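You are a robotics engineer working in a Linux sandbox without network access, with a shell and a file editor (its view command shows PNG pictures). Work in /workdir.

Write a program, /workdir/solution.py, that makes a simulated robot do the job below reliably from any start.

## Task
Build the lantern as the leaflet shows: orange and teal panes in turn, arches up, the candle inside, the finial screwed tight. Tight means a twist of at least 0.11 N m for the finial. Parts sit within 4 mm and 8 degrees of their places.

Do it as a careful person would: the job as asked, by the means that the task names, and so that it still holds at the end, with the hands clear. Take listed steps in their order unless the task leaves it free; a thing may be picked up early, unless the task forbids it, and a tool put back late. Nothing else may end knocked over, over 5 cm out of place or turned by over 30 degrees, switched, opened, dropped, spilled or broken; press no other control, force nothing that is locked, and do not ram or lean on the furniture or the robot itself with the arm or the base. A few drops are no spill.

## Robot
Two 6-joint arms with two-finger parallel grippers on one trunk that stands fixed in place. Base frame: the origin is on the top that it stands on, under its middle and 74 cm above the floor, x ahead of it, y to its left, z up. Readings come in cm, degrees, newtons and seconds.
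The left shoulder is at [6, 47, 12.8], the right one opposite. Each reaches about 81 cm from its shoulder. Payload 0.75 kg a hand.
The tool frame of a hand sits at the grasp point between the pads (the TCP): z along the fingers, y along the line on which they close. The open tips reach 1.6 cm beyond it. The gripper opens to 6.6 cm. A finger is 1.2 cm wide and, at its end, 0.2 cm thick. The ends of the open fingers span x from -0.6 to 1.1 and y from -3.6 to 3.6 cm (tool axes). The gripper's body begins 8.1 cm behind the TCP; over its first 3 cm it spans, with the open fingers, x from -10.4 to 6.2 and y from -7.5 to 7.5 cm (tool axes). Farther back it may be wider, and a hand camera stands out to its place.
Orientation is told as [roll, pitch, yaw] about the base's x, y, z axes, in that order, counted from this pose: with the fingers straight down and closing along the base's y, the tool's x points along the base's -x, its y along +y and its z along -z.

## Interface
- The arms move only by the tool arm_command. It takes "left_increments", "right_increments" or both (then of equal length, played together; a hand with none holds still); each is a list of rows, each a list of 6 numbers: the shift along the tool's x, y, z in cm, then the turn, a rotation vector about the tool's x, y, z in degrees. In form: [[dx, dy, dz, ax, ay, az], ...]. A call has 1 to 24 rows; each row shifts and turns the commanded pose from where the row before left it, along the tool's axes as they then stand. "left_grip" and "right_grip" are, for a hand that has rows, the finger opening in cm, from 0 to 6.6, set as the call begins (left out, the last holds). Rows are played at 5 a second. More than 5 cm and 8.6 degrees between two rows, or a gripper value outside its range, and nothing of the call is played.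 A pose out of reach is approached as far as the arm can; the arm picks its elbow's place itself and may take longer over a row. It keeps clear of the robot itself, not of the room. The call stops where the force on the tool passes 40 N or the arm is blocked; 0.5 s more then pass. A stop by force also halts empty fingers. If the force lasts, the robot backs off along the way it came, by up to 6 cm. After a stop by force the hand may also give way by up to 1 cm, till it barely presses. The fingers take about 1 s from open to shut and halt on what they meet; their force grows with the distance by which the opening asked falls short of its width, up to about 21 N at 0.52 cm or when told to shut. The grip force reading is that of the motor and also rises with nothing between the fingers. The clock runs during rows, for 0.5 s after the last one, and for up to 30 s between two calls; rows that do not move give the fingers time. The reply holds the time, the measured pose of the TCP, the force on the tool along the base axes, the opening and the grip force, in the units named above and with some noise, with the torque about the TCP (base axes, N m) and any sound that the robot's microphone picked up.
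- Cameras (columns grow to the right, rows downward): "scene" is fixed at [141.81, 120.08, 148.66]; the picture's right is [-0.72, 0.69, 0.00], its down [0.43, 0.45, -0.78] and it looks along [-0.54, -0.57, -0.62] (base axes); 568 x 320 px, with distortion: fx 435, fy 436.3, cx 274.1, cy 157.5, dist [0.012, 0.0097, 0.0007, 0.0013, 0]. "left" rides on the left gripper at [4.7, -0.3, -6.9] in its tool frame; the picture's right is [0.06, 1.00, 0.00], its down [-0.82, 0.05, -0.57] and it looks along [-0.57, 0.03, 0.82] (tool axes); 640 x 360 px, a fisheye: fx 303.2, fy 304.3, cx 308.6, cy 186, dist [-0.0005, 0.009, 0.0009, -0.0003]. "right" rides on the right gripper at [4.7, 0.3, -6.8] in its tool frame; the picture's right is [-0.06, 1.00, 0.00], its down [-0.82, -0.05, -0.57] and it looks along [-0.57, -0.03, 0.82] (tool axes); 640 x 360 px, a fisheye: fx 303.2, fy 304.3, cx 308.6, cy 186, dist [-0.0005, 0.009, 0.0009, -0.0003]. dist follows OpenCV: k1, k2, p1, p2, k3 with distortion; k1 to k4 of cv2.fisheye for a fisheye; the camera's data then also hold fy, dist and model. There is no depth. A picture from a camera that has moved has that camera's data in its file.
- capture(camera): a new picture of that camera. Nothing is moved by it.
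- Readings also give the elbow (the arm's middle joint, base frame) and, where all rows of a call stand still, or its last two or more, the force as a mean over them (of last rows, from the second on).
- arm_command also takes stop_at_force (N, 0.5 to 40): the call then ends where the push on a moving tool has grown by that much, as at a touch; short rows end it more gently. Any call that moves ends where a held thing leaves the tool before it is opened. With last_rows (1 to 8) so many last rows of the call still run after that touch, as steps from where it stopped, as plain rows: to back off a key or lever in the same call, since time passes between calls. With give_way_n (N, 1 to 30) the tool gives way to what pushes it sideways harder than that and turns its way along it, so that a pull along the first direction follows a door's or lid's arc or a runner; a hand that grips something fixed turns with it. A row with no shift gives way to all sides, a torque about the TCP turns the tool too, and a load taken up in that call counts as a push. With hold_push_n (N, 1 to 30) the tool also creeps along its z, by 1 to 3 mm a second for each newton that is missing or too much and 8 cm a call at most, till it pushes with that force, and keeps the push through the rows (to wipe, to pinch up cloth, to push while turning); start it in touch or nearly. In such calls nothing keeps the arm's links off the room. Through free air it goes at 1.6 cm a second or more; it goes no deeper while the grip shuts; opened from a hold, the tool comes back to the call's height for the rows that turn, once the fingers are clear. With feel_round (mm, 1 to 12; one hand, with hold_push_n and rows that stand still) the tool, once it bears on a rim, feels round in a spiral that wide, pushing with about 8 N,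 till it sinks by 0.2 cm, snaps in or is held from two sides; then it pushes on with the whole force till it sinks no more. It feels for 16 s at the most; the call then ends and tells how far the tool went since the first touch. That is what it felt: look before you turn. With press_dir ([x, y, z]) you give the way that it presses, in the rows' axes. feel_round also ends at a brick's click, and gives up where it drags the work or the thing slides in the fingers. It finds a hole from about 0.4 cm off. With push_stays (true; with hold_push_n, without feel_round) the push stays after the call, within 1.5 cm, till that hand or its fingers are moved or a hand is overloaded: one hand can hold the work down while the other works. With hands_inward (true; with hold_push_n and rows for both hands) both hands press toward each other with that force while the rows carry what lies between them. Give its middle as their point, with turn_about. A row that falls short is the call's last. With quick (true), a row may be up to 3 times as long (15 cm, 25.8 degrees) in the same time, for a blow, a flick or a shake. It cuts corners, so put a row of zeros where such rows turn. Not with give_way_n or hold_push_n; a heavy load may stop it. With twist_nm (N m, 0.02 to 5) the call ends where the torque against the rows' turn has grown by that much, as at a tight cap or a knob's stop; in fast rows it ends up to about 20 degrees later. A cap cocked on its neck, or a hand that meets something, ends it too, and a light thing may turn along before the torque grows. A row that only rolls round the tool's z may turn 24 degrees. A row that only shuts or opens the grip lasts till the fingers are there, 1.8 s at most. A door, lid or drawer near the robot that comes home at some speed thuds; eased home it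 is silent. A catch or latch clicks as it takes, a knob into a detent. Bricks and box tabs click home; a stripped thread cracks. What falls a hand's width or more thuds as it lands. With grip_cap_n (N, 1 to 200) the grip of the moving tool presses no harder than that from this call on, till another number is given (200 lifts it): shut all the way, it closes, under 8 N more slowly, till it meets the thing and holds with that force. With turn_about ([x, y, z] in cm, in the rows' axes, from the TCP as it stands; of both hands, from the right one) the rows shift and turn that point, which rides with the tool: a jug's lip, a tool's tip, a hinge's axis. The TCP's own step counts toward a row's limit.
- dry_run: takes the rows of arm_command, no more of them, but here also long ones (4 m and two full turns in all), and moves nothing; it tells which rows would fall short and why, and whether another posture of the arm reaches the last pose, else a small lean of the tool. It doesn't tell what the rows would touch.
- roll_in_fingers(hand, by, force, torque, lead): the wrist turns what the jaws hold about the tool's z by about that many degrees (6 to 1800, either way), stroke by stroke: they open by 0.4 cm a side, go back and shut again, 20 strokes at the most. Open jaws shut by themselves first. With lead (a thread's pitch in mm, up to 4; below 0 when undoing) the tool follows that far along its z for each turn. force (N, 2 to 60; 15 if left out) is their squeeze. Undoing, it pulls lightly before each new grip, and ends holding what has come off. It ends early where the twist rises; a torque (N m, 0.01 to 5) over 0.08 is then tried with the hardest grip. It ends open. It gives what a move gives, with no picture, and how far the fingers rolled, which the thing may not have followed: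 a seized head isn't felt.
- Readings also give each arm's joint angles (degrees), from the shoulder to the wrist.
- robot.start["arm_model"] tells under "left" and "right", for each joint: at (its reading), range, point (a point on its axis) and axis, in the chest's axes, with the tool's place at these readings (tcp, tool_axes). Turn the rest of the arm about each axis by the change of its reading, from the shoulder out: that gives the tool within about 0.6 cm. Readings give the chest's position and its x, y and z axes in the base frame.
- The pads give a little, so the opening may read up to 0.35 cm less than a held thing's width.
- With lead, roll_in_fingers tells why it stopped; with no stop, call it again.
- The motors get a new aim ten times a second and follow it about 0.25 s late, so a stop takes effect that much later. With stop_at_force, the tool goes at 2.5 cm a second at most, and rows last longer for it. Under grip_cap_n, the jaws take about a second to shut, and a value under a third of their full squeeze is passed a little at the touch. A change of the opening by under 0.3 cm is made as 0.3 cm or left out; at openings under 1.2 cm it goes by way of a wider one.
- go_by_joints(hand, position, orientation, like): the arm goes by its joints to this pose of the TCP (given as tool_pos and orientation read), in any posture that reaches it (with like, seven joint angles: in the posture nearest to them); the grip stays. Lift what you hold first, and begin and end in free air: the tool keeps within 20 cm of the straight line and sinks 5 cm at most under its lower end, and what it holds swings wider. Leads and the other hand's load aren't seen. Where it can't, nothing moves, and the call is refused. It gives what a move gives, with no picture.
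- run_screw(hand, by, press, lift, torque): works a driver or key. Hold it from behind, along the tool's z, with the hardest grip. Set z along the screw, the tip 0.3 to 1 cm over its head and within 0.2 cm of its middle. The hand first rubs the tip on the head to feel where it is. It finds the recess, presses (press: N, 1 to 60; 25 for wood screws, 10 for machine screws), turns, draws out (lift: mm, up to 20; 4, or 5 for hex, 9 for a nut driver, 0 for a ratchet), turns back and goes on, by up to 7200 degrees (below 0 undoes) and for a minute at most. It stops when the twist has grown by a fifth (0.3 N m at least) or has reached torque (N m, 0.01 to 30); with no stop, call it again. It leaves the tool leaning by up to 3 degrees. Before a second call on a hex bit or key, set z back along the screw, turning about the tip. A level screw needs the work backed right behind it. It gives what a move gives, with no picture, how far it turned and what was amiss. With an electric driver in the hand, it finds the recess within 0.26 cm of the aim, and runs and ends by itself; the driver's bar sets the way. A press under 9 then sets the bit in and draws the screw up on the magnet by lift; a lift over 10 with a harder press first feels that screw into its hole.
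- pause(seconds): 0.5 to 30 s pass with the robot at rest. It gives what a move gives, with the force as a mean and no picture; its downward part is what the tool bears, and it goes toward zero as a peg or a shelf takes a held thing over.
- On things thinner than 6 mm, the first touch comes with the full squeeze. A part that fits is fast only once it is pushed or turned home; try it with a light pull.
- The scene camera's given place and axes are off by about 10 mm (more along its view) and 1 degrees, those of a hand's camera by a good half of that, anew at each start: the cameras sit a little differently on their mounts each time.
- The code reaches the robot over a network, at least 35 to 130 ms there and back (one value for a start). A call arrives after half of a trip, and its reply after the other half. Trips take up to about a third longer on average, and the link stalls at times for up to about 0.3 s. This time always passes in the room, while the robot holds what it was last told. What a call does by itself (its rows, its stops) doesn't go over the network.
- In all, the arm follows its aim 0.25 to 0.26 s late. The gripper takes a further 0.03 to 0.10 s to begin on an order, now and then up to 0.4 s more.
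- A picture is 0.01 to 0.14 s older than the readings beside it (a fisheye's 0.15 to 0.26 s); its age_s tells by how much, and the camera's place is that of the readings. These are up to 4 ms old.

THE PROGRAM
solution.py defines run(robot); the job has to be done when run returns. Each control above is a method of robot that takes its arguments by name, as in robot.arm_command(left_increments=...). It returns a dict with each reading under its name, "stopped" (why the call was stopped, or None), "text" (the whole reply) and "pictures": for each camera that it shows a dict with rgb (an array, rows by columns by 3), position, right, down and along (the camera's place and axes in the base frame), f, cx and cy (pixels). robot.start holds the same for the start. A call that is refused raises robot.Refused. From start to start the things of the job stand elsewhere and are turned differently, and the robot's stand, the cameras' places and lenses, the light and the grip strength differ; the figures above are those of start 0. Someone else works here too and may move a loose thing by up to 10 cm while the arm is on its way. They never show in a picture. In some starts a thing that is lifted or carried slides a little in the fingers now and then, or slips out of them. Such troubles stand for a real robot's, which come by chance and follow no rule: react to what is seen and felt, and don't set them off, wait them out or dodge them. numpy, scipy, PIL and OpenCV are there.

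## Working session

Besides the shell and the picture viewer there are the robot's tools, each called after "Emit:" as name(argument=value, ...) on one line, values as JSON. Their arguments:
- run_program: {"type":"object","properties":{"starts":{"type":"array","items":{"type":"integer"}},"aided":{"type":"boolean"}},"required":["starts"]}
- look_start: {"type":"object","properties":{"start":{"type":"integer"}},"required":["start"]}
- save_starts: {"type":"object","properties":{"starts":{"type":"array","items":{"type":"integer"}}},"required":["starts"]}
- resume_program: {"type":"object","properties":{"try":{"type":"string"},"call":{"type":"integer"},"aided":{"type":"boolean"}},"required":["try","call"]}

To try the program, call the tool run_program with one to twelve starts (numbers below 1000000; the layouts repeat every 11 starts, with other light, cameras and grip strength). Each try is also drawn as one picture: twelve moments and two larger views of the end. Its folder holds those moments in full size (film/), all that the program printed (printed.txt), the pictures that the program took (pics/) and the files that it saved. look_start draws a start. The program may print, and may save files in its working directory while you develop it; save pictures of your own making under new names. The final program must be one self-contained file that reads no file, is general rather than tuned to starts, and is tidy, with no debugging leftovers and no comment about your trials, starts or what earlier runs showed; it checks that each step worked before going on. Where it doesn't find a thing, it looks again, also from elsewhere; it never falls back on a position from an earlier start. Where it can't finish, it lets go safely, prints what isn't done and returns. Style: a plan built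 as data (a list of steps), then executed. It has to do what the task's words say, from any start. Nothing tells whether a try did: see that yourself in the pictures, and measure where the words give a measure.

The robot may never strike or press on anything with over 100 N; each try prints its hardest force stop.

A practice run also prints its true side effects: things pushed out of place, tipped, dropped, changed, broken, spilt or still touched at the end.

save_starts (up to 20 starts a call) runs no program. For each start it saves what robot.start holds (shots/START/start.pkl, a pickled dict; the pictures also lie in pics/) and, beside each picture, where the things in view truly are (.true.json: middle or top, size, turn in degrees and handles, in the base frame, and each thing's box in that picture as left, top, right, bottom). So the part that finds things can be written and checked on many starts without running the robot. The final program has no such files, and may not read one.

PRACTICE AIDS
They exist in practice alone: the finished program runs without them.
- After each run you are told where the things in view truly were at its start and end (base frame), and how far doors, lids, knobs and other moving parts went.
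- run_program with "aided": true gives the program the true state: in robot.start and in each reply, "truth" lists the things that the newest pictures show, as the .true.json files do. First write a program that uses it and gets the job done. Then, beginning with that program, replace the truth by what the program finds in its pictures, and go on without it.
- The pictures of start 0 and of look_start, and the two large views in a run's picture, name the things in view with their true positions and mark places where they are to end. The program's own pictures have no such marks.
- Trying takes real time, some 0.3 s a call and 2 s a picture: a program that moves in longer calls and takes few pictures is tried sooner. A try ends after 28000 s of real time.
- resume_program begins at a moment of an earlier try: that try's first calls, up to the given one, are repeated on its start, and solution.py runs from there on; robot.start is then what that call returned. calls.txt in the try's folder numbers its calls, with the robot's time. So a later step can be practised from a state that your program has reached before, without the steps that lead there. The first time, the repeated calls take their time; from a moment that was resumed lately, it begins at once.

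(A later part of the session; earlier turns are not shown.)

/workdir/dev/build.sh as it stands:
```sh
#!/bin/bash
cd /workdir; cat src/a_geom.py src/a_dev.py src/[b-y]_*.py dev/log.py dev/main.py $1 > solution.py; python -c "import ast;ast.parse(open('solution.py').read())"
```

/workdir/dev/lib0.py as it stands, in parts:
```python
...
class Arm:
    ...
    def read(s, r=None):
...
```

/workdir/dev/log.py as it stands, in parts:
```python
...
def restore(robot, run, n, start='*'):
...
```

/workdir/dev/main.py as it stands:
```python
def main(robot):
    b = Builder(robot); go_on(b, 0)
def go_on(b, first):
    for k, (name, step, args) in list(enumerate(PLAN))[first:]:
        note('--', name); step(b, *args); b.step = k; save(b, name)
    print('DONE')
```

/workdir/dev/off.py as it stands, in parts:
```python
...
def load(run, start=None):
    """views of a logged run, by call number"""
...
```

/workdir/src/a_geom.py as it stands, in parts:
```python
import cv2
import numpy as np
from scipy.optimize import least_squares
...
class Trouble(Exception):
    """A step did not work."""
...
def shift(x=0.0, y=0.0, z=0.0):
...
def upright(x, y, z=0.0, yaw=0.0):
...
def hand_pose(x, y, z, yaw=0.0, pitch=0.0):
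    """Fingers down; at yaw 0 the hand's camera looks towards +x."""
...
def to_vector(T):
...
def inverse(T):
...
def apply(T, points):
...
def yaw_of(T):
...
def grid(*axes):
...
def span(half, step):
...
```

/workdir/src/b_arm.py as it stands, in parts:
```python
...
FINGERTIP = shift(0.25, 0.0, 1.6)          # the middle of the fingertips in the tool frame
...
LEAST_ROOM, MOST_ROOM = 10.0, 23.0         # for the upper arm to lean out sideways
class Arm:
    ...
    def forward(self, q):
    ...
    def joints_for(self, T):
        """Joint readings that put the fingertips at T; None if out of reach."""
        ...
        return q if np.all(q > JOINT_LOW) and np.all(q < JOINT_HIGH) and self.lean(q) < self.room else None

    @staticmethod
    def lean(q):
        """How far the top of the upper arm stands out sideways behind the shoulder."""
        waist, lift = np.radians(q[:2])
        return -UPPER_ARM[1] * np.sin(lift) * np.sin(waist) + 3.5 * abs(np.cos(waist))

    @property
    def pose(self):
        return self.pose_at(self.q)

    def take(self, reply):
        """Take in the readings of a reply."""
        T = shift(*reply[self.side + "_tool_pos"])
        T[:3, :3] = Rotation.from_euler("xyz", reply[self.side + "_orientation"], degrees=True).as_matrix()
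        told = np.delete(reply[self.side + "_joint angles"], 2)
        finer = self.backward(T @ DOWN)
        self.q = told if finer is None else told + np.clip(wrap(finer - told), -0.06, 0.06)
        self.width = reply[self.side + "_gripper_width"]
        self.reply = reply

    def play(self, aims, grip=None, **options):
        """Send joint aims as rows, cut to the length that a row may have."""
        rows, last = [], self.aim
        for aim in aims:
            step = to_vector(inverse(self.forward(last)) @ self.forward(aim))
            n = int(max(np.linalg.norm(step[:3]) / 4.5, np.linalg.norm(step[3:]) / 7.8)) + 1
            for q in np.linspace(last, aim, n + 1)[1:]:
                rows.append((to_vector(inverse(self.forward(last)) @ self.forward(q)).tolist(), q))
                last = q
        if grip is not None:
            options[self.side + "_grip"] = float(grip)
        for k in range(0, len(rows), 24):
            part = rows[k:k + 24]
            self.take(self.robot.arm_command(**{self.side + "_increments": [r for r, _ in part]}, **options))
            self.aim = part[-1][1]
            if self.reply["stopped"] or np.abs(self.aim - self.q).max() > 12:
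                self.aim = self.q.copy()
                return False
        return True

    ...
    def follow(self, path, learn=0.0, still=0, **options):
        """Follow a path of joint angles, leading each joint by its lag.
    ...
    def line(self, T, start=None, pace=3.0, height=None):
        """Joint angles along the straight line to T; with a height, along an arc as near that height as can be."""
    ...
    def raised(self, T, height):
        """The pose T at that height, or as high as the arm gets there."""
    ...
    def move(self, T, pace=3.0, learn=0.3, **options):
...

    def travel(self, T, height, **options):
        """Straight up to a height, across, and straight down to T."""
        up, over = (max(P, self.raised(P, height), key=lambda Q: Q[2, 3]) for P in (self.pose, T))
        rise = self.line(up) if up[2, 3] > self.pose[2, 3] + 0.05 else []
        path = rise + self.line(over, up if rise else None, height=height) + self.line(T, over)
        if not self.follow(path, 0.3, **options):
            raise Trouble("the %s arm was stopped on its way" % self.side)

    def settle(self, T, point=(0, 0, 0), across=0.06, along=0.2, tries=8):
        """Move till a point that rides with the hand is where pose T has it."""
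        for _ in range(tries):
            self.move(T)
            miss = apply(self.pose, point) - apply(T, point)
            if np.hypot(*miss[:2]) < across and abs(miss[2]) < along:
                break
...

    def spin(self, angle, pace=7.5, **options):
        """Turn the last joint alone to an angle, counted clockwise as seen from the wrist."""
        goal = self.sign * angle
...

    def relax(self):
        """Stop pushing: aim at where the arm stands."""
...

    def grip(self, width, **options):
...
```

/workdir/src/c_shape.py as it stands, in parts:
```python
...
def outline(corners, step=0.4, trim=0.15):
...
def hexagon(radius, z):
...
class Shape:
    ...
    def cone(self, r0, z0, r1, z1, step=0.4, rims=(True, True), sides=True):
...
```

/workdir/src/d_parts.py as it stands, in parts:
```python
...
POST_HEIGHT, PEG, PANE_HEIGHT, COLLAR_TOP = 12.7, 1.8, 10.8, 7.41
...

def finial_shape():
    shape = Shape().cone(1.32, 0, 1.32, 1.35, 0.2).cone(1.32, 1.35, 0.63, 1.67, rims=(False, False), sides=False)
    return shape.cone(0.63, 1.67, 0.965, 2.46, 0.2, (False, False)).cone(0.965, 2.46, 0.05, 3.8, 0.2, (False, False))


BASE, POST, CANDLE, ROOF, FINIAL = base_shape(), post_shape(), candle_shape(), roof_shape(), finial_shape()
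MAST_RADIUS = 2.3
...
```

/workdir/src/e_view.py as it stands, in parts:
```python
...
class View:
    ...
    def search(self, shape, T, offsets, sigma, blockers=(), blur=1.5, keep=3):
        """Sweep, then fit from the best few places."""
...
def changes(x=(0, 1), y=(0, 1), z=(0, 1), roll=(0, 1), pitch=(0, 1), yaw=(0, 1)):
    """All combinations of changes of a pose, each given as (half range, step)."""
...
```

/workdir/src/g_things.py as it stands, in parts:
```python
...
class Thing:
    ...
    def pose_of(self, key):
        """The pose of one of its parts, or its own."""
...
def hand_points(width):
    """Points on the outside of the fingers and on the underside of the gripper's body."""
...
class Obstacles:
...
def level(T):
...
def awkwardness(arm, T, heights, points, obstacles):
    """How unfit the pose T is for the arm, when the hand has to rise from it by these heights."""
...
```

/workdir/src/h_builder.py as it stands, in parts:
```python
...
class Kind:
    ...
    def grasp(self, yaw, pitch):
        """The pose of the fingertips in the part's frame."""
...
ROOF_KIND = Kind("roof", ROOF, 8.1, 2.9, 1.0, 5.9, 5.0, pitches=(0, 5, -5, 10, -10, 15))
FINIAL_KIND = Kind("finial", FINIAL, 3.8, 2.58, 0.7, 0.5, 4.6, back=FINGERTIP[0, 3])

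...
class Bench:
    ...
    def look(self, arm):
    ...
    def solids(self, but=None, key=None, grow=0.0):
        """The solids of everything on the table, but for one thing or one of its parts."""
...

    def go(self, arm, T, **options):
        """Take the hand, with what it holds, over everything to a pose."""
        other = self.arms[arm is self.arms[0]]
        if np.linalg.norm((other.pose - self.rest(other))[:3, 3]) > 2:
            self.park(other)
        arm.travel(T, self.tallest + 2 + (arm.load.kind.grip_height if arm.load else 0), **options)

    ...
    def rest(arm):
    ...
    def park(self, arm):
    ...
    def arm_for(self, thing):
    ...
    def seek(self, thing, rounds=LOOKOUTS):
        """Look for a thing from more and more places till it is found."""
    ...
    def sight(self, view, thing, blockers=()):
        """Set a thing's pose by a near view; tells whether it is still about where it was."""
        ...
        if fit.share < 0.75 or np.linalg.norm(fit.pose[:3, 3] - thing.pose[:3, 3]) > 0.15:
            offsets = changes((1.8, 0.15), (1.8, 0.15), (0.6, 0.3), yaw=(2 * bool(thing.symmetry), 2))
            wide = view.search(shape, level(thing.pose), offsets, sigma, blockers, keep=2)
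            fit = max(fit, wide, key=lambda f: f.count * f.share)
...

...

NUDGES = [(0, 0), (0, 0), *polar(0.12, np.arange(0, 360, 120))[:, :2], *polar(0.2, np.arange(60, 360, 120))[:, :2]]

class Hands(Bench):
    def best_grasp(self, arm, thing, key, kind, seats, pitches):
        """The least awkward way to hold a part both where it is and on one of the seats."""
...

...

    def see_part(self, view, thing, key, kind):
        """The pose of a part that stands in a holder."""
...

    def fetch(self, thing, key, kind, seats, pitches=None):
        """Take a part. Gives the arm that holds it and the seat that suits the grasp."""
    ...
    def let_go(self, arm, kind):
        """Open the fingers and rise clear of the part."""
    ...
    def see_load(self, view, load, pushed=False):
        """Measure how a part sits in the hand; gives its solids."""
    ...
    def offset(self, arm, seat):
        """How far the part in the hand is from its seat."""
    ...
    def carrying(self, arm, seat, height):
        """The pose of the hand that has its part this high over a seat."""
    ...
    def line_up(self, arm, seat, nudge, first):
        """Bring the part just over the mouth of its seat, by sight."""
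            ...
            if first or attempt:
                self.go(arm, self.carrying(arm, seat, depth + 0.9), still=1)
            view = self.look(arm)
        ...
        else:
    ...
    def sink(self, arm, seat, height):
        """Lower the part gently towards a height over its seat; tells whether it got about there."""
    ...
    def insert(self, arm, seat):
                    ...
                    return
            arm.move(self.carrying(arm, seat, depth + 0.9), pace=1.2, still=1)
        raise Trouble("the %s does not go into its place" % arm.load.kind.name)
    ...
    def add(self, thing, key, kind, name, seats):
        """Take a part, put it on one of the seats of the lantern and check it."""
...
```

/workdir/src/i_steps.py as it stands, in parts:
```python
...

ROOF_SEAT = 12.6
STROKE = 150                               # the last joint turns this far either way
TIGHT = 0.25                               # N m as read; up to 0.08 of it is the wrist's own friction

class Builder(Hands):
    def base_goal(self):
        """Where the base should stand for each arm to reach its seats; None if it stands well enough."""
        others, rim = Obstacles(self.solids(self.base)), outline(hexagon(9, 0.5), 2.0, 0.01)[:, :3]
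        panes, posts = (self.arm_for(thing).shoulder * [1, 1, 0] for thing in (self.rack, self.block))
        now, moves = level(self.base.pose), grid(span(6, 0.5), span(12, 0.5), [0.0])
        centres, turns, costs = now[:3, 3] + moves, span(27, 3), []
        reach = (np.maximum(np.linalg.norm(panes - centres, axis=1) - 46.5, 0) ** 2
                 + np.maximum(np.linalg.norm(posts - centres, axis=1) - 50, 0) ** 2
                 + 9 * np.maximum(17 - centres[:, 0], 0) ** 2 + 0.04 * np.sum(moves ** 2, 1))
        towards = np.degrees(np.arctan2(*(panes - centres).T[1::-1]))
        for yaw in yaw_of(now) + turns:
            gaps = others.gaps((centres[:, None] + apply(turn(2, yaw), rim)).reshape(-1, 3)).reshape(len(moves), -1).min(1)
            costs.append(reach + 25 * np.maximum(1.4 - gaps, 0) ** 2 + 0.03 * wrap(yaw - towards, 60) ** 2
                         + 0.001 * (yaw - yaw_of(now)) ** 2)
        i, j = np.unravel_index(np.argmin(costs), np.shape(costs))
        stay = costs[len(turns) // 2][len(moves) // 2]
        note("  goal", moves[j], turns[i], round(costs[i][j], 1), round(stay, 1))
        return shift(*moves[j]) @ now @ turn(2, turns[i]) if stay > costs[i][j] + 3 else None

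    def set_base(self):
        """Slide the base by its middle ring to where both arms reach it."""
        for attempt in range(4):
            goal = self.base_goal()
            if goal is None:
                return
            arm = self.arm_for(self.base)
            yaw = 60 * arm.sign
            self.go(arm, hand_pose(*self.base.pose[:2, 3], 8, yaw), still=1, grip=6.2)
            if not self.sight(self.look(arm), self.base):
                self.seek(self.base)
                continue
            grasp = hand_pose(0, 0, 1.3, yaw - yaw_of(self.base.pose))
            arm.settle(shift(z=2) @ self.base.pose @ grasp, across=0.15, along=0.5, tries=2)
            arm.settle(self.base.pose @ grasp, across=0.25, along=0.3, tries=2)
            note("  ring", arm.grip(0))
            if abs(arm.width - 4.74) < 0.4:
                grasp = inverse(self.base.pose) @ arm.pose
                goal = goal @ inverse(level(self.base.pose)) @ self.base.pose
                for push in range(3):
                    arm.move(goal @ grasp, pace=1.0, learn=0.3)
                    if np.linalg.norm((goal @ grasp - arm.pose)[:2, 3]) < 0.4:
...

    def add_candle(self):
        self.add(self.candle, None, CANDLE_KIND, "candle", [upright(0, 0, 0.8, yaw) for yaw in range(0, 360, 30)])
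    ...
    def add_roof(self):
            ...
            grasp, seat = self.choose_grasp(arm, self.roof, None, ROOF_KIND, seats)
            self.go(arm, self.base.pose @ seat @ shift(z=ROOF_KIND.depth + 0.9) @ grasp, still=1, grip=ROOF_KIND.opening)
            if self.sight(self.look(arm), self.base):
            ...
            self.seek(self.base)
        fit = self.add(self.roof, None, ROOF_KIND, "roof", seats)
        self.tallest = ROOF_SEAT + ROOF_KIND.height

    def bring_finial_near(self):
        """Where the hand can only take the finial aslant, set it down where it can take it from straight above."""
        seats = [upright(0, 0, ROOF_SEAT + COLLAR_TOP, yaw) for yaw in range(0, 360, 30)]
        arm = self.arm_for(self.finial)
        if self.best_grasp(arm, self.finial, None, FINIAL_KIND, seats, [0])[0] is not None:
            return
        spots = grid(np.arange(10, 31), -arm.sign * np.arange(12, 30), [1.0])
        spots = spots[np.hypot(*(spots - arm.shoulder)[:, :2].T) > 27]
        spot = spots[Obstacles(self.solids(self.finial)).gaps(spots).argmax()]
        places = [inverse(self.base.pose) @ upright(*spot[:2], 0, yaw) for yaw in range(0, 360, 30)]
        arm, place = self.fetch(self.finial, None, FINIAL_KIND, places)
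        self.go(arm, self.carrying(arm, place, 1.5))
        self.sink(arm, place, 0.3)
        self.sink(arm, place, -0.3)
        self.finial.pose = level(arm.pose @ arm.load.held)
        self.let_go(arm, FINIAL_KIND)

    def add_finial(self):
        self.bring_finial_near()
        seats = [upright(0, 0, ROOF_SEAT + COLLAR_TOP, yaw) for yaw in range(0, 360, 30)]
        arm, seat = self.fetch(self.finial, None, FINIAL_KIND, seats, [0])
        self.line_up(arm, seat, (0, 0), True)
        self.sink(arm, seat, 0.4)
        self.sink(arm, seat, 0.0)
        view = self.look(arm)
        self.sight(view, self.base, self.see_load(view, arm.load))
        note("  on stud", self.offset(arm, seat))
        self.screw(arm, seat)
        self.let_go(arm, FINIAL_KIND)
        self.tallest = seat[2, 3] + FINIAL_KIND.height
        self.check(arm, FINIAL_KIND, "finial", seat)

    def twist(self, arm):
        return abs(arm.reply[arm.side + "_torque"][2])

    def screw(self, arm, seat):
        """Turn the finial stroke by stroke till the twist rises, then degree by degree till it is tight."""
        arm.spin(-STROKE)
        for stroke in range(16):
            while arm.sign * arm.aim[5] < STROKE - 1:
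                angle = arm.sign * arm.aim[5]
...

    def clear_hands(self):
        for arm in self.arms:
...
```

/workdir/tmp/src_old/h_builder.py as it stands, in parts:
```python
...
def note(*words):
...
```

View /workdir/tmp/m.png

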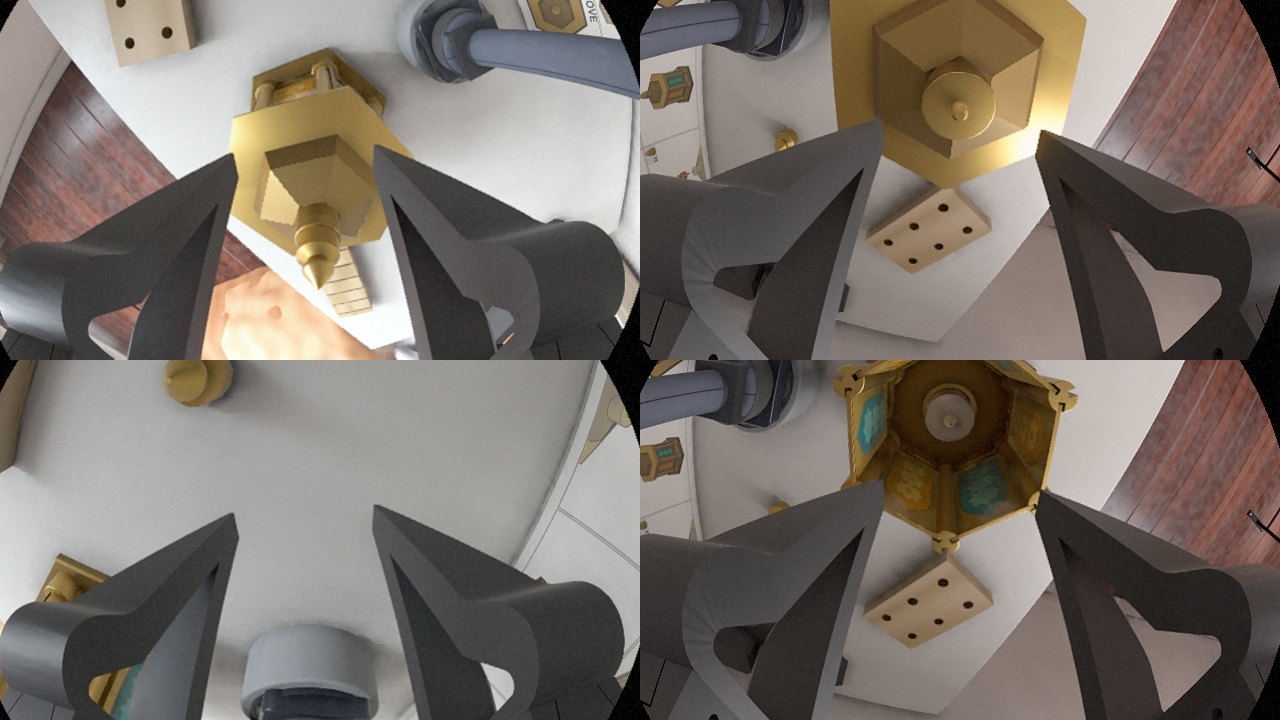

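```bash
cd /workdir
cat > dev/e22.py <<'E'
def main(robot):
    import time
    b = restore(robot, 31, 455, 214); arm = b.arms[0]; b.park(b.arms[1])
    part = b.finial.pose
    for yaw, pitch in ((345, 5), (345, 15), (300, 10), (30, 5)):
        G = part @ FINIAL_KIND.grasp(yaw, pitch)
        qs = [arm.aim, arm.joints_for(shift(z=24) @ G), arm.joints_for(shift(z=4) @ G), arm.joints_for(G)]
        rows = [to_vector(inverse(arm.forward(a)) @ arm.forward(c)).tolist() for a, c in zip(qs, qs[1:])]
        t = time.time(); r = robot.dry_run(left_increments=rows); print({k: v for k, v in r.items() if not k.startswith(('left', 'right', 'chest'))}, time.time() - t)
E
dev/build.sh dev/e22.py
```

```text
(no output)
```

Emit:
resume_program(try="031_start214", call=455)

```text
start 214: the program crashed; ended at 712 s after 1 calls; force stops 0; side effects: none; picture: runs/032_start214/film.png
truly, at the start (base frame, cm): lantern base middle [17.7, 3.1, 1.3], turned -123.0 degrees; lantern post middle [2.1, 32.4, 7.1], turned -6.0 degrees; orange pane middle [4.8, -15.0, 5.9], turned -12.0 degrees; lantern post middle [1.6, 27.4, 7.1], turned -6.0 degrees; orange pane middle [4.1, -18.6, 5.9], turned -12.0 degrees; lantern post middle [1.1, 22.4, 7.1], turned -6.0 degrees; orange pane middle [3.3, -22.1, 5.9], turned -12.0 degrees; lantern post middle [7.1, 31.9, 7.1], turned -6.0 degrees; teal pane middle [2.6, -25.6, 5.9], turned -12.0 degrees; lantern post middle [6.6, 26.9, 7.1], turned -6.0 degrees; teal pane middle [1.8, -29.1, 5.9], turned -12.0 degrees; lantern post middle [6.1, 21.9, 7.1], turned -6.0 degrees; teal pane middle [1.1, -32.6, 5.9], turned -12.0 degrees; battery candle middle [30.8, 23.3, 3.9], turned -96.0 degrees; lantern roof middle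 [23.0, -20.0, 4.1], turned -82.0 degrees; finial middle [13.6, 33.4, 1.9], turned -66.0 degrees
truly, at the end (base frame, cm): lantern base middle [17.4, -1.6, 1.3], turned -118.0 degrees; lantern post middle [13.9, 3.9, 7.3], turned 3.0 degrees; lantern post middle [10.8, -1.9, 7.3], turned 62.0 degrees; orange pane middle [12.4, 1.0, 8.0], turned -118.0 degrees; lantern post middle [14.3, -7.4, 7.3], turned 3.0 degrees; orange pane middle [17.5, -7.3, 8.0], turned -179.0 degrees; lantern post middle [20.4, 4.1, 7.3], turned 62.0 degrees; lantern post middle [23.9, -1.4, 7.3], turned 2.0 degrees; teal pane middle [12.6, -4.8, 8.0], turned -58.0 degrees; lantern post middle [20.8, -7.2, 7.3], turned 62.0 degrees; teal pane middle [22.3, -4.4, 8.0], turned -118.0 degrees; battery candle middle [17.5, -1.7, 4.7], turned -124.0 degrees; lantern roof middle [17.4, -1.6, 16.7], turned -58.0 degrees; finial middle [13.6, 33.4, 1.9], turned -66.0 degrees; post block middle [4.1, 27.2, 1.2], turned -96.0 degrees; pane rack middle [3.0, -23.9, 1.1], turned -102.0 degrees
Traceback (most recent call last):
  File "solution.py", line 1545, in run
    try: main(robot)
         ~~~~^^^^^^^
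  File "solution.py", line 1561, in main
    rows = [to_vector(inverse(arm.forward(a)) @ arm.forward(c)).tolist() for a, c in zip(qs, qs[1:])]
                                                ~~~~~~~~~~~^^^
  File "solution.py", line 129, in forward
    return (shift(*self.shoulder) @ turn(2, s * q[0]) @ turn(1, q[1])
                                                ~^^^
TypeError: 'NoneType' object is not subscriptable

During handling of the above exception, another exception occurred:

Traceback (most recent call last):
  File "solution.py", line 1546, in run
    except Exception: note(traceback.format_exc()); print([n for n in NOTES if '--' in n[:6]][-1], traceback.format_exc()[-260:])
                                                          ~~~~~~~~~~~~~~~~~~~~~~~~~~~~~~~~~~~^^^^
IndexError: list index out of range
```

```bash
cd /workdir && sed -i "s/print(\[n for n in NOTES if '--' in n\[:6\]\]\[-1\], /print([n for n in NOTES if '--' in n[:6]][-1:], /" dev/log.py && cat > dev/e22.py <<'E'
def main(robot):
    import time
    b = Builder(robot); arm = b.arms[0]; arm.room = 30; b.park(b.arms[1])
    part = upright(13.6, 33.4)
    for yaw, pitch in ((345, 5), (345, 15), (300, 10), (30, 5)):
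        G = part @ FINIAL_KIND.grasp(yaw, pitch)
        qs = [arm.aim, arm.joints_for(shift(z=14) @ G), arm.joints_for(shift(z=4) @ G), arm.joints_for(G)]
        rows = [to_vector(inverse(arm.forward(a)) @ arm.forward(c)).tolist() for a, c in zip(qs, qs[1:])]
        t = time.time(); r = robot.dry_run(left_increments=rows); print({k: v for k, v in r.items() if not k.startswith(('left', 'right', 'chest'))}, time.time() - t)
E
dev/build.sh dev/e22.py
```

```text
(no output)
```

Emit:
run_program(starts=[214], aided=true)

```text
start 214: the program ran to its end; ended at 3 s after 5 calls; force stops 0; side effects: none; picture: runs/033_start214/film.png
truly, at the start (base frame, cm): lantern base middle [17.7, 3.1, 1.3], turned -123.0 degrees; lantern post middle [2.1, 32.4, 7.1], turned -6.0 degrees; orange pane middle [4.8, -15.0, 5.9], turned -12.0 degrees; lantern post middle [1.6, 27.4, 7.1], turned -6.0 degrees; orange pane middle [4.1, -18.6, 5.9], turned -12.0 degrees; lantern post middle [1.1, 22.4, 7.1], turned -6.0 degrees; orange pane middle [3.3, -22.1, 5.9], turned -12.0 degrees; lantern post middle [7.1, 31.9, 7.1], turned -6.0 degrees; teal pane middle [2.6, -25.6, 5.9], turned -12.0 degrees; lantern post middle [6.6, 26.9, 7.1], turned -6.0 degrees; teal pane middle [1.8, -29.1, 5.9], turned -12.0 degrees; lantern post middle [6.1, 21.9, 7.1], turned -6.0 degrees; teal pane middle [1.1, -32.6, 5.9], turned -12.0 degrees; battery candle middle [30.8, 23.3, 3.9], turned -96.0 degrees; lantern roof middle [23.0, -20.0, 4.1], turned -82.0 degrees; finial middle [13.6, 33.4, 1.9], turned -66.0 degrees
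truly, at the end (base frame, cm): lantern base middle [17.7, 3.1, 1.3], turned -123.0 degrees; lantern post middle [2.1, 32.4, 7.1], turned -6.0 degrees; orange pane middle [4.8, -15.0, 5.9], turned -12.0 degrees; lantern post middle [1.6, 27.4, 7.1], turned -6.0 degrees; orange pane middle [4.1, -18.6, 5.9], turned -12.0 degrees; lantern post middle [1.1, 22.4, 7.1], turned -6.0 degrees; orange pane middle [3.3, -22.1, 5.9], turned -12.0 degrees; lantern post middle [7.1, 31.9, 7.1], turned -6.0 degrees; teal pane middle [2.6, -25.6, 5.9], turned -12.0 degrees; lantern post middle [6.6, 26.9, 7.1], turned -6.0 degrees; teal pane middle [1.8, -29.1, 5.9], turned -12.0 degrees; lantern post middle [6.1, 21.9, 7.1], turned -6.0 degrees; teal pane middle [1.1, -32.6, 5.9], turned -12.0 degrees; battery candle middle [30.8, 23.3, 3.9], turned -96.0 degrees; lantern roof middle [23.0, -20.0, 4.1], turned -82.0 degrees; finial middle [13.6, 33.4, 1.9], turned -66.0 degrees
: -66.0, 'tilt': 0, 'foot_top_z': [0.0, 3.8]}], 'pictures': {}} 0.0810708999633789
{'stopped': None, 'text': "left hand would fall short: row 2, 3 (row 2: the arm would meet the robot's body; short by 1.7 cm and 0.0 degrees; no clear posture reaches the last pose from here; it does with the tool turned by [8.0, 29.0, -2.0] degrees about the base axes)", 'truth': [{'name': 'lantern base', 'centre': [17.7, 3.1, 1.3], 'size': [18.0, 15.6, 2.6], 'yaw': -123.0, 'tilt': 0, 'foot_top_z': [0.0, 2.6]}, {'name': 'lantern post', 'centre': [2.1, 32.4, 7.1], 'size': [1.8, 1.8, 12.7], 'yaw': -6.0, 'tilt': 0, 'foot_top_z': [0.7, 13.4]}, {'name': 'orange pane', 'centre': [4.8, -15.0, 5.9], 'size': [5.7, 0.3, 10.8], 'yaw': -12.0, 'tilt': 0, 'foot_top_z': [0.5, 11.3]}, {'name': 'lantern post', 'centre': [1.6, 27.4, 7.1], 'size':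 [1.8, 1.8, 12.7], 'yaw': -6.0, 'tilt': 0, 'foot_top_z': [0.7, 13.4]}, {'name': 'orange pane', 'centre': [4.1, -18.6, 5.9], 'size': [5.7, 0.3, 10.8], 'yaw': -12.0, 'tilt': 0, 'foot_top_z': [0.5, 11.3]}, {'name': 'lantern post', 'centre': [1.1, 22.4, 7.1], 'size': [1.8, 1.8, 12.7], 'yaw': -6.0, 'tilt': 0, 'foot_top_z': [0.7, 13.4]}, {'name': 'orange pane', 'centre': [3.3, -22.1, 5.9], 'size': [5.7, 0.3, 10.8], 'yaw': -12.0, 'tilt': 0, 'foot_top_z': [0.5, 11.3]}, {'name': 'lantern post', 'centre': [7.1, 31.9, 7.1], 'size': [1.8, 1.8, 12.7], 'yaw': -6.0, 'tilt': 0, 'foot_top_z': [0.7, 13.4]}, {'name': 'teal pane', 'centre': [2.6, -25.6, 5.9], 'size': [5.7, 0.3, 10.8], 'yaw': -12.0, 'tilt': 0, 'foot_top_z': [0.5, 11.3]}, {'name': 'lantern post', 'centre': [6.6, 26.9, 7.1], 'size': [1.8, 1.8, 12.7], 'yaw': -6.0, 'tilt': 0, 'foot_top_z': [0.7, 13.4]}, {'name': 'teal pane', 'centre': [1.8, -29.1, 5.9], 'size': [5.7, 0.3, 10.8], 'yaw': -12.0, 'tilt': 0, 'foot_top_z': [0.5, 11.3]}, {'name': 'lantern post', 'centre': [6.1, 21.9, 7.1], 'size': [1.8, 1.8, 12.7], 'yaw': -6.0, 'tilt': 0, 'foot_top_z': [0.7, 13.4]}, {'name': 'teal pane', 'centre': [1.1, -32.6, 5.9], 'size': [5.7, 0.3, 10.8], 'yaw': -12.0, 'tilt': 0, 'foot_top_z': [0.5, 11.3]}, {'name': 'battery candle', 'centre': [30.8, 23.3, 3.9], 'size': [3.8, 3.8, 7.8], 'yaw': -96.0, 'tilt': 0, 'foot_top_z': [0.0, 7.8]}, {'name': 'lantern roof', 'centre': [23.0, -20.0, 4.1], 'size': [17.0, 14.7, 8.1], 'yaw': -82.0, 'tilt': 0, 'foot_top_z': [0.0, 8.1]}, {'name': 'finial', 'centre': [13.6, 33.4, 1.9], 'size': [2.7, 2.7, 3.8], 'yaw': -66.0, 'tilt': 0, 'foot_top_z': [0.0, 3.8]}], 'pictures': {}} 0.09868693351745605
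```

```bash
cd /workdir && sed "s/'truth.*//" runs/033_start214/printed.txt
```

```text
{'stopped': None, 'text': "left hand would fall short: row 3 (row 3: the arm would meet the robot's body; short by 4.1 cm and 0.0 degrees; no clear posture reaches the last pose from here; it does with the tool turned by [13.0, 8.0, -1.0] degrees about the base axes)", 
{'stopped': None, 'text': "left hand would fall short: row 3 (row 3: the arm would meet the robot's body; short by 1.5 cm and 0.0 degrees; no clear posture reaches the last pose from here; it does with the tool turned by [4.0, 14.0, 0.0] degrees about the base axes)", 
{'stopped': None, 'text': 'every row is in reach', 'every row is in reach': '', 
{'stopped': None, 'text': "left hand would fall short: row 2, 3 (row 2: the arm would meet the robot's body; short by 1.7 cm and 0.0 degrees; no clear posture reaches the last pose from here; it does with the tool turned by [8.0, 29.0, -2.0] degrees about the base axes)", 
```

```bash
cd /workdir && python - <<'E'
p='src/d_parts.py'; s=open(p).read()
a=s.index('def finial_shape'); b=s.index('BASE, POST, CANDLE')
s=s[:a]+'''def finial_shape():
    shape = Shape().cone(1.35, 0, 1.35, 1.35, 0.2).cone(1.35, 1.35, 0.7, 1.68, rims=(False, False), sides=False)
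    return shape.cone(0.7, 1.68, 0.965, 2.46, 0.2, (False, False)).cone(0.965, 2.46, 0.07, 3.8, 0.2, (True, False))


'''+s[b:]
open(p,'w').write(s)

p='src/a_geom.py'; s=open(p).read()
s=s.replace("import cv2\n","import heapq\nimport re\n\nimport cv2\n")
open(p,'w').write(s)

p='src/b_arm.py'; s=open(p).read()
a=s.index('    def travel('); b=s.index('    def settle(')
s=s[:a]+'''    def route(self, T, height):
        """Straight up to a height, across, and straight down to T."""
        up, over = (max(P, self.raised(P, height), key=lambda Q: Q[2, 3]) for P in (self.pose, T))
        rise = self.line(up) if up[2, 3] > self.pose[2, 3] + 0.05 else []
        return rise + self.line(over, up if rise else None, height=height) + self.line(T, over)

    def travel(self, T, height, **options):
        if not self.follow(self.route(T, height), 0.3, **options):
            raise Trouble("the %s arm was stopped on its way" % self.side)

    def gets_to(self, T, height):
        """Ask the robot whether its own body is in the way of a pose."""
        route = self.route(T, height)
        aims = [self.aim] + route[::-(len(route) // 20 + 1)][::-1]
        rows = [self.row(a, b) for a, b in zip(aims, aims[1:])]
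        short = re.search(r"short: row([^(]*)", self.robot.dry_run(**{self.side + "_increments": rows})["text"])
        return not short or str(len(rows)) not in re.findall(r"\\d+", short.group(1))

'''+s[b:]
s=s.replace('''    def play(self, aims, grip=None, **options):''','''    def row(self, start, end):
        return to_vector(inverse(self.forward(start)) @ self.forward(end)).tolist()

    def play(self, aims, grip=None, **options):''')
s=s.replace("step = to_vector(inverse(self.forward(last)) @ self.forward(aim))","step = self.row(last, aim)")
s=s.replace("rows.append((to_vector(inverse(self.forward(last)) @ self.forward(q)).tolist(), q))","rows.append((self.row(last, q), q))")
s=s.replace('''    def relax(self):''','''    @property
    def angle(self):
        """The aim of the last joint, counted clockwise as seen from the wrist."""
        return self.sign * self.aim[5]

    @property
    def twist(self):
        """The torque that opposes a clockwise turn of a hand that points down."""
        return self.reply[self.side + "_torque"][2]

    def relax(self):''').replace('"""Turn the last joint alone to an angle, counted clockwise as seen from the wrist."""','"""Turn the last joint alone to an angle."""')
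open(p,'w').write(s)

p='src/h_builder.py'; s=open(p).read()
s=s.replace('FINIAL_KIND = Kind("finial", FINIAL, 3.8, 2.58, 0.7, 0.5, 4.6, back=FINGERTIP[0, 3])','FINIAL_KIND = Kind("finial", FINIAL, 3.8, 2.58, 0.8, 0.35, 4.6, back=FINGERTIP[0, 3])')
a=s.index('    def best_grasp('); b=s.index('    def see_part(')
s=s[:a]+'''    def grasps(self, arm, thing, key, kind, seats, pitches):
        """The ways to hold a part both where it is and on one of the seats, the least awkward first."""
        part = thing.pose_of(key)
        points, obstacles = hand_points(kind.opening), Obstacles(self.solids(thing, key))
        near = [other.top() for other in self.things[:-1] if other.pose is not None and other is not self.base
                and np.linalg.norm(other.pose[:2, 3] - part[:2, 3]) < 22]
        rise = np.array([0, 0.5, 1]) * max(max(near, default=0) + 1 - part[2, 3], kind.hover)
        queue = sorted(((pitch / 8) ** 2, "take", yaw, pitch, 0) for pitch in pitches for yaw in kind.yaws)
        while queue and queue[0][0] < np.inf:
            cost, stage, yaw, pitch, k = heapq.heappop(queue)
            grasp = kind.grasp(yaw, pitch)
            if stage == "take":
                heapq.heappush(queue, (cost + awkwardness(arm, part @ grasp, rise, points, obstacles), "put", yaw, pitch, 0))
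            elif stage == "put":
                costs = [awkwardness(arm, self.base.pose @ seat @ grasp, (0, kind.depth + HOVER), points, obstacles)
                         for seat in seats]
                heapq.heappush(queue, (cost + min(costs), "done", yaw, pitch, np.argmin(costs)))
            else:
                note("  grasp", round(cost, 1), pitch, yaw)
                yield grasp, seats[k]

    def best_grasp(self, arm, thing, key, kind, seats, pitches):
        """The best grasp, with its seat, that the robot's own body leaves room for."""
        self.make_way(arm)
        for grasp, seat in self.grasps(arm, thing, key, kind, seats, pitches):
            if arm.gets_to(shift(z=-0.4) @ thing.pose_of(key) @ grasp, self.tallest + 2):
                return grasp, seat
        return None, None

    def choose_grasp(self, arm, thing, key, kind, seats, pitches=None):
        """A grasp and its seat; the arm leans out further only where nothing else will do."""
        room = arm.room
        for arm.room in np.arange(room, MOST_ROOM + 0.1, 1.5):
            grasp, seat = self.best_grasp(arm, thing, key, kind, seats, pitches or kind.pitches)
            if grasp is not None:
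                return grasp, seat
        arm.room = room
        raise Trouble("there is no way to reach the %s" % kind.name)

'''+s[b:]
s=s.replace('''    def go(self, arm, T, **options):
        """Take the hand, with what it holds, over everything to a pose."""
        other = self.arms[arm is self.arms[0]]
        if np.linalg.norm((other.pose - self.rest(other))[:3, 3]) > 2:
            self.park(other)
''','''    def make_way(self, arm):
        other = self.arms[arm is self.arms[0]]
        if np.linalg.norm((other.pose - self.rest(other))[:3, 3]) > 3:
            self.park(other)

    def go(self, arm, T, **options):
        """Take the hand, with what it holds, over everything to a pose."""
        self.make_way(arm)
''')
s=s.replace("NUDGES = [","HOVER = 1.4                                # a part is first brought this high over the mouth of its seat\nNUDGES = [")
s=s.replace("self.go(arm, self.carrying(arm, seat, depth + 0.9), still=1)","self.go(arm, self.carrying(arm, seat, depth + HOVER), still=1)")
s=s.replace("arm.move(self.carrying(arm, seat, depth + 0.9), pace=1.2, still=1)","arm.move(self.carrying(arm, seat, depth + 1), pace=1.2, still=1)")
s=s.replace("yaw=(2 * bool(thing.symmetry), 2))\n            wide","yaw=(4 * bool(thing.symmetry), 2))\n            wide")
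open(p,'w').write(s)

p='src/i_steps.py'; s=open(p).read()
a=s.index('    def base_goal('); b=s.index('    def add_candle(')
s=s[:a]+'''    def base_goal(self):
        """Where the base should stand for each arm to reach its seats; None if it stands well enough."""
        panes, posts = (self.arm_for(thing).shoulder * [1, 1, 0] for thing in (self.rack, self.block))
        now, moves = level(self.base.pose), grid(span(6, 0.5), span(12, 0.5), [0.0])
        centres, rim = now[:3, 3] + moves, apply(now, outline(hexagon(9, 0.5), 2.0, 0.01)[:, :3])
        gaps = Obstacles(self.solids(self.base)).gaps((moves[:, None] + rim).reshape(-1, 3)).reshape(len(moves), -1).min(1)
        costs = (np.maximum(np.linalg.norm(panes - centres, axis=1) - 46.0, 0) ** 2
                 + np.maximum(np.linalg.norm(posts - centres, axis=1) - 50, 0) ** 2
                 + 9 * np.maximum(17 - centres[:, 0], 0) ** 2 + 0.04 * np.sum(moves ** 2, 1)
                 + 25 * np.maximum(1.4 - gaps, 0) ** 2)
        note("  goal", moves[costs.argmin()], costs.min().round(1), costs[len(moves) // 2].round(1))
        return shift(*moves[costs.argmin()]) @ self.base.pose if costs[len(moves) // 2] > costs.min() + 4 else None

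    def set_base(self):
        """Slide the base by its middle ring to where both arms reach it."""
        for attempt in range(4):
            if self.base_goal() is None:
                return
            arm = self.arm_for(self.base)
            yaw = 60 * arm.sign
            self.go(arm, hand_pose(*self.base.pose[:2, 3], 8, yaw), still=1, grip=6.2)
            if not self.sight(self.look(arm), self.base):
                self.seek(self.base)
                continue
            goal, grasp = self.base_goal(), hand_pose(0, 0, 1.3, yaw - yaw_of(self.base.pose))
            if goal is None:
                return
            arm.settle(shift(z=2) @ self.base.pose @ grasp, across=0.15, along=0.5, tries=2)
            arm.settle(self.base.pose @ grasp, across=0.25, along=0.3, tries=2)
            if abs(arm.grip(0) - RING_WIDTH) < 0.4:
                grasp = inverse(self.base.pose) @ arm.pose
                for push in range(3):
                    arm.move(goal @ grasp, pace=1.0)
                    if np.linalg.norm((goal @ grasp - arm.pose)[:2, 3]) < 0.4:
                        break
                arm.relax()
                self.base.pose[:2, 3] = (arm.pose @ inverse(grasp))[:2, 3]
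                note("  slid", push, to_vector(inverse(goal) @ self.base.pose))
            arm.grip(6.2)
            arm.move(shift(z=7) @ arm.pose, still=1)
            if not self.sight(self.look(arm), self.base):
                self.seek(self.base)

'''+s[b:]
s=s.replace('''ROOF_SEAT = 12.6
''','''RING_WIDTH, ROOF_SEAT = 4.74, 12.6
FINIAL_SEATS = [upright(0, 0, ROOF_SEAT + COLLAR_TOP, yaw) for yaw in range(0, 360, 30)]
''').replace('''TIGHT = 0.25                               # N m as read; up to 0.08 of it is the wrist's own friction''','''TIGHT = 0.2                                # N m over the wrist's own friction''')
s=s.replace("ROOF_KIND.depth + 0.9","ROOF_KIND.depth + HOVER").replace("fit = self.add(self.roof","self.add(self.roof")
a=s.index('    def bring_finial_near('); b=s.index('    def clear_hands(')
s=s[:a]+'''    def bring_finial_near(self):
        """Where the hand can only take the finial aslant, set it down where it can take it from straight above."""
        arm = self.arm_for(self.finial)
        if self.best_grasp(arm, self.finial, None, FINIAL_KIND, FINIAL_SEATS, [0])[0] is not None:
            return
        spots = grid(np.arange(10, 31), -arm.sign * np.arange(12, 30), [1.0])
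        spots = spots[np.hypot(*(spots - arm.shoulder)[:, :2].T) > 27]
        spot = spots[Obstacles(self.solids(self.finial)).gaps(spots).argmax()]
        places = [inverse(self.base.pose) @ upright(*spot[:2], 0, yaw) for yaw in range(0, 360, 30)]
        arm, place = self.fetch(self.finial, None, FINIAL_KIND, places)
        self.go(arm, self.carrying(arm, place, 2))
        self.sink(arm, place, 0.5)
        self.sink(arm, place, -0.1)
        self.finial.pose = level(arm.pose @ arm.load.held)
        self.let_go(arm, FINIAL_KIND)

    def wound_back(self, arm, height, held):
        """The pose of the hand over the stud with its last joint at the start of a stroke."""
        poses = [self.base.pose @ FINIAL_SEATS[0] @ upright(0, 0, height, yaw) @ inverse(held) for yaw in range(0, 360, 4)]
        angles = [np.inf if q is None else arm.sign * q[5] for q in map(arm.joints_for, poses)]
        return poses[np.argmin(np.abs(np.array(angles) + STROKE))]

    def add_finial(self):
        self.bring_finial_near()
        arm, _ = self.fetch(self.finial, None, FINIAL_KIND, FINIAL_SEATS, [0])
        seat = inverse(self.base.pose) @ self.wound_back(arm, 0, arm.load.held) @ arm.load.held
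        for count, nudge in enumerate(NUDGES):
            self.line_up(arm, seat, nudge, count == 0)
            self.sink(arm, seat @ shift(*nudge), 0.5)
            view = self.look(arm)
            self.sight(view, self.base, self.see_load(view, arm.load, True))
            miss = self.offset(arm, seat)
            note("  on stud", miss)
            if np.hypot(*miss[:2]) < 0.15 and miss[2] < 0.85 and np.hypot(*miss[3:5]) < 3.5:
                break
            arm.move(self.carrying(arm, seat, FINIAL_KIND.depth + 1), pace=1.2, still=1)
        else:
            raise Trouble("the finial does not go onto its stud")
        self.screw(arm)
        self.let_go(arm, FINIAL_KIND)
        self.base.parts["finial"] = FINIAL, seat
        self.tallest = seat[2, 3] + FINIAL_KIND.height

    def stroke(self, arm, idle):
        """One clockwise stroke, in small steps once the twist rises. Tells whether the finial got tight."""
        while arm.angle < STROKE - 1:
            free = arm.spin(min(arm.angle + 75, STROKE), 3.5, twist_nm=0.1)
            if free and (len(idle) < 4 or arm.twist < np.median(idle) + 0.09):
                idle.append(arm.twist)
                continue
            note("  rises", np.round(idle[-6:], 2), arm.q[5].round(1), arm.twist, arm.reply["stopped"])
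            friction = np.median(idle or [0.1])
            for step in range(14):
                if arm.twist > friction + TIGHT:
                    return True
                if step > 5 and arm.twist < friction + 0.06 or arm.angle > STROKE + 12:
                    break
                arm.spin(arm.angle + 0.7)
                note("   ", arm.q[5].round(1), arm.twist)
        return False

    def screw(self, arm):
        """Turn the finial stroke by stroke till it is tight."""
        idle, held = [], inverse(FINIAL_KIND.grasp(0, 0))
        for stroke in range(16):
            if self.stroke(arm, idle):
                note("  tight", stroke, arm.angle.round())
                return
            arm.relax()
            arm.grip(3.8)
            arm.spin(-STROKE)
            miss = arm.settle(self.wound_back(arm, max(0.5 - 0.06 * stroke, 0.15), held), across=0.1, along=0.2, tries=4)
            note("  stroke", stroke, arm.grip(0), miss)
            if abs(arm.width - FINIAL_KIND.width) > 0.2:
                raise Trouble("the finial has left its stud")
        raise Trouble("the finial does not get tight")

    def straighten_roof(self):
        """Tightening may turn the roof on the posts; turn it back by its collar."""
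        arm = min(self.arms, key=lambda a: abs(a.pose[1, 3]))
        seat = self.base.pose @ self.base.parts["roof"][1]
        top = Shape().add(ROOF).add(FINIAL, shift(z=COLLAR_TOP))
        for attempt in range(4):
            grasp = ROOF_KIND.grasp(60 * arm.sign - yaw_of(seat), 0)
            self.go(arm, shift(z=7) @ seat @ grasp, still=1, grip=ROOF_KIND.opening)
            view = self.look(arm)
            roof = view.search(top, seat, changes((0.6, 0.2), (0.6, 0.2), yaw=(28, 2)), [0.5, 0.5, 0.5, 1, 1, 5])
            miss = to_vector(inverse(seat) @ roof.pose)
            note("  roof", round(roof.share, 2), roof.count, miss)
            if abs(miss[5]) < 3:
                return
            goal = shift(*(roof.pose - seat)[:3, 3]) @ seat @ grasp
            arm.move(shift(z=0.8) @ goal, pace=1.5)
            arm.settle(goal, across=0.1, tries=3)
            if abs(arm.grip(0) - ROOF_KIND.width) < 0.2:
                arm.spin(arm.angle + miss[5] * 1.1, 1.0)
            arm.relax()
            arm.grip(ROOF_KIND.opening)
        raise Trouble("the roof does not sit straight")

'''+s[b:]
open(p,'w').write(s)
E
cat dev/sim.py | head -60; dev/build.sh
```

```text
"""kinematic dry run of the planner: perfect arm, perfect sight"""
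exec(open('/workdir/dev/off.py').read())
import time
LAY={}; V=len(sys.argv)>2
for st in range(110,121):
    L=pickle.load(open('/workdir/runs/028_start%d/log.pkl'%st,'rb')); tr={}
    for t in L['start']['truth']+[t for r in L['views'] for t in r['truth'] or []]: tr[t['name'], round(t['centre'][0]), round(t['centre'][1])] = t
    tr=list(tr.values()); g=lambda n:[t for t in tr if n in t['name']]; P=lambda n:upright(*np.mean([t['centre'][:2] for t in g(n)],0),0,g(n)[0]['yaw'])
    LAY[st%11]=dict(start=L['start'],base=P('lantern base'),candle=P('candle'),finial=P('finial'),roof=P('roof'),block=P('lantern post'),rack=P(' pane'))
class Sim(Builder):
    def look(s,arm): return arm
    def sight(s,*a): return True
    def see_part(s,v,thing,key,kind): s.kind=kind; s.ex=(thing,key); return thing.pose_of(key)
    def see_load(s,*a): return []
    def check(s,arm,kind,key,seat): s.base.parts[key]=kind.shape,seat
    def screw(s,*a): pass
    def straighten_roof(s): pass
    def locate(s,*a): return True
def play(self,aims,grip=None,**o):
    b=self.b
    if grip is not None: self.width=grip if grip else (b.kind.width if b.kind else 4.74)
    obs=Obstacles(b.solids(*b.ex) if b.ex[1] in b.ex[0].parts or b.ex[1] is None else b.solids()); hp=hand_points(self.width); other=b.arms[self is b.arms[0]]
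    for aim in aims:
        for q in np.linspace(self.q,aim,3)[1:]:
            P=self.pose_at(q); b.gap=min(b.gap,obs.gaps(apply(P,hp)).min()) if b.kind else b.gap; b.lean[self.sign>0]=max(b.lean[self.sign>0],self.lean(q))
            if V and b.kind and obs.gaps(apply(P,hp)).min()<-0.25: print('   hand',b.step,P[:3,3].round(1),apply(P,hp)[obs.gaps(apply(P,hp)).argmin()].round(1),obs.gaps(apply(P,hp)).min().round(1))
            if V and self.load and np.linalg.norm((P-self.pose)[:2,3])>0.3:
                pts=apply(P@self.load.held,self.load.kind.shape.lines[::3,:3]); g=obs.gaps(pts)
                if g.min()<0.3: print('   load',b.step,P[:3,3].round(1),pts[g.argmin()].round(1),g.min().round(1))
            if self.load and np.linalg.norm((P-self.pose)[:2,3])>0.3: b.lgap=min(b.lgap,obs.gaps(apply(P@self.load.held,self.load.kind.shape.lines[::3,:3])).min())
            b.agap=min(b.agap,np.linalg.norm(apply(P,hp)[:,None]-apply(other.pose,hp)[None],axis=2).min())
        self.q=self.aim=aim.copy()
    self.reply={'stopped':None}; return True
Arm.play=play
def simulate(k,lay,verbose=False):
    global note
    out=[]; note=lambda *a:out.append(a)
    b=Sim(FakeRobot(lay['start'])); b.kind=None; b.ex=(Thing('',MAST,0),None); b.lean=[0,0]; b.agap=99; b.gap=b.lgap=9
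    for n in ('base','candle','finial','roof','block','rack'): getattr(b,n).pose=lay[n].copy()
    for a in b.arms: a.b=b
    b.colours={i:'orange' if r<3 else 'teal' for r,i in enumerate(sorted(range(6),key=lambda i:abs(b.rack.pose_of(i)[1,3])))}
    for a in sorted(b.arms,key=lambda a:-abs(a.pose[1,3])): b.park(a)
    for a in b.arms:
        for l in LOOKOUTS: b.look_round(a,l)
    line='%s survey lean %.1f'%(k,max(b.lean))
    for a in b.arms: a.room=MOST_ROOM if -a.sign*lay['start']['pictures']['scene']['position'][1]>70 else 10 if (a is b.arm_for(b.rack))!=(k==7) else 13.5
    line+=' room%s'%[a.room for a in b.arms]; t0=time.time()
    for name,f,args in PLAN[1:]:
        b.gap=b.lgap=9; out.clear(); b.step=name
        try: getattr(b,f.__name__)(*args)
        except Trouble as e: import traceback; line+=' TROUBLE %s %s'%(name,[(f.name,f.lineno) for f in traceback.extract_tb(e.__traceback__)][2:]); break
        G=[o for o in out if o[0]=='  grasp']
        if name=='set the base': line+=' base%s'%np.r_[b.base.pose[:2,3],wrap(yaw_of(b.base.pose)-yaw_of(lay['base']))].round(1)
        elif G: line+=' %s%s:%.0f/p%d'%(name.split()[-1][0] if name[:3]=='the' else name[0],'*'*(len(G)-1),G[-1][1],note_why[0])+('!h%.1f'%b.gap if b.gap<0.25 else '')+('!l%.1f'%b.lgap if b.lgap<0.3 else '')
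    print(line,'lean',np.round(b.lean,1),'arms %.0f'%b.agap,'%.0fs'%(time.time()-t0),flush=True)
if __name__=='__main__':
    for k in eval(sys.argv[1]): simulate(k,LAY[k])
```

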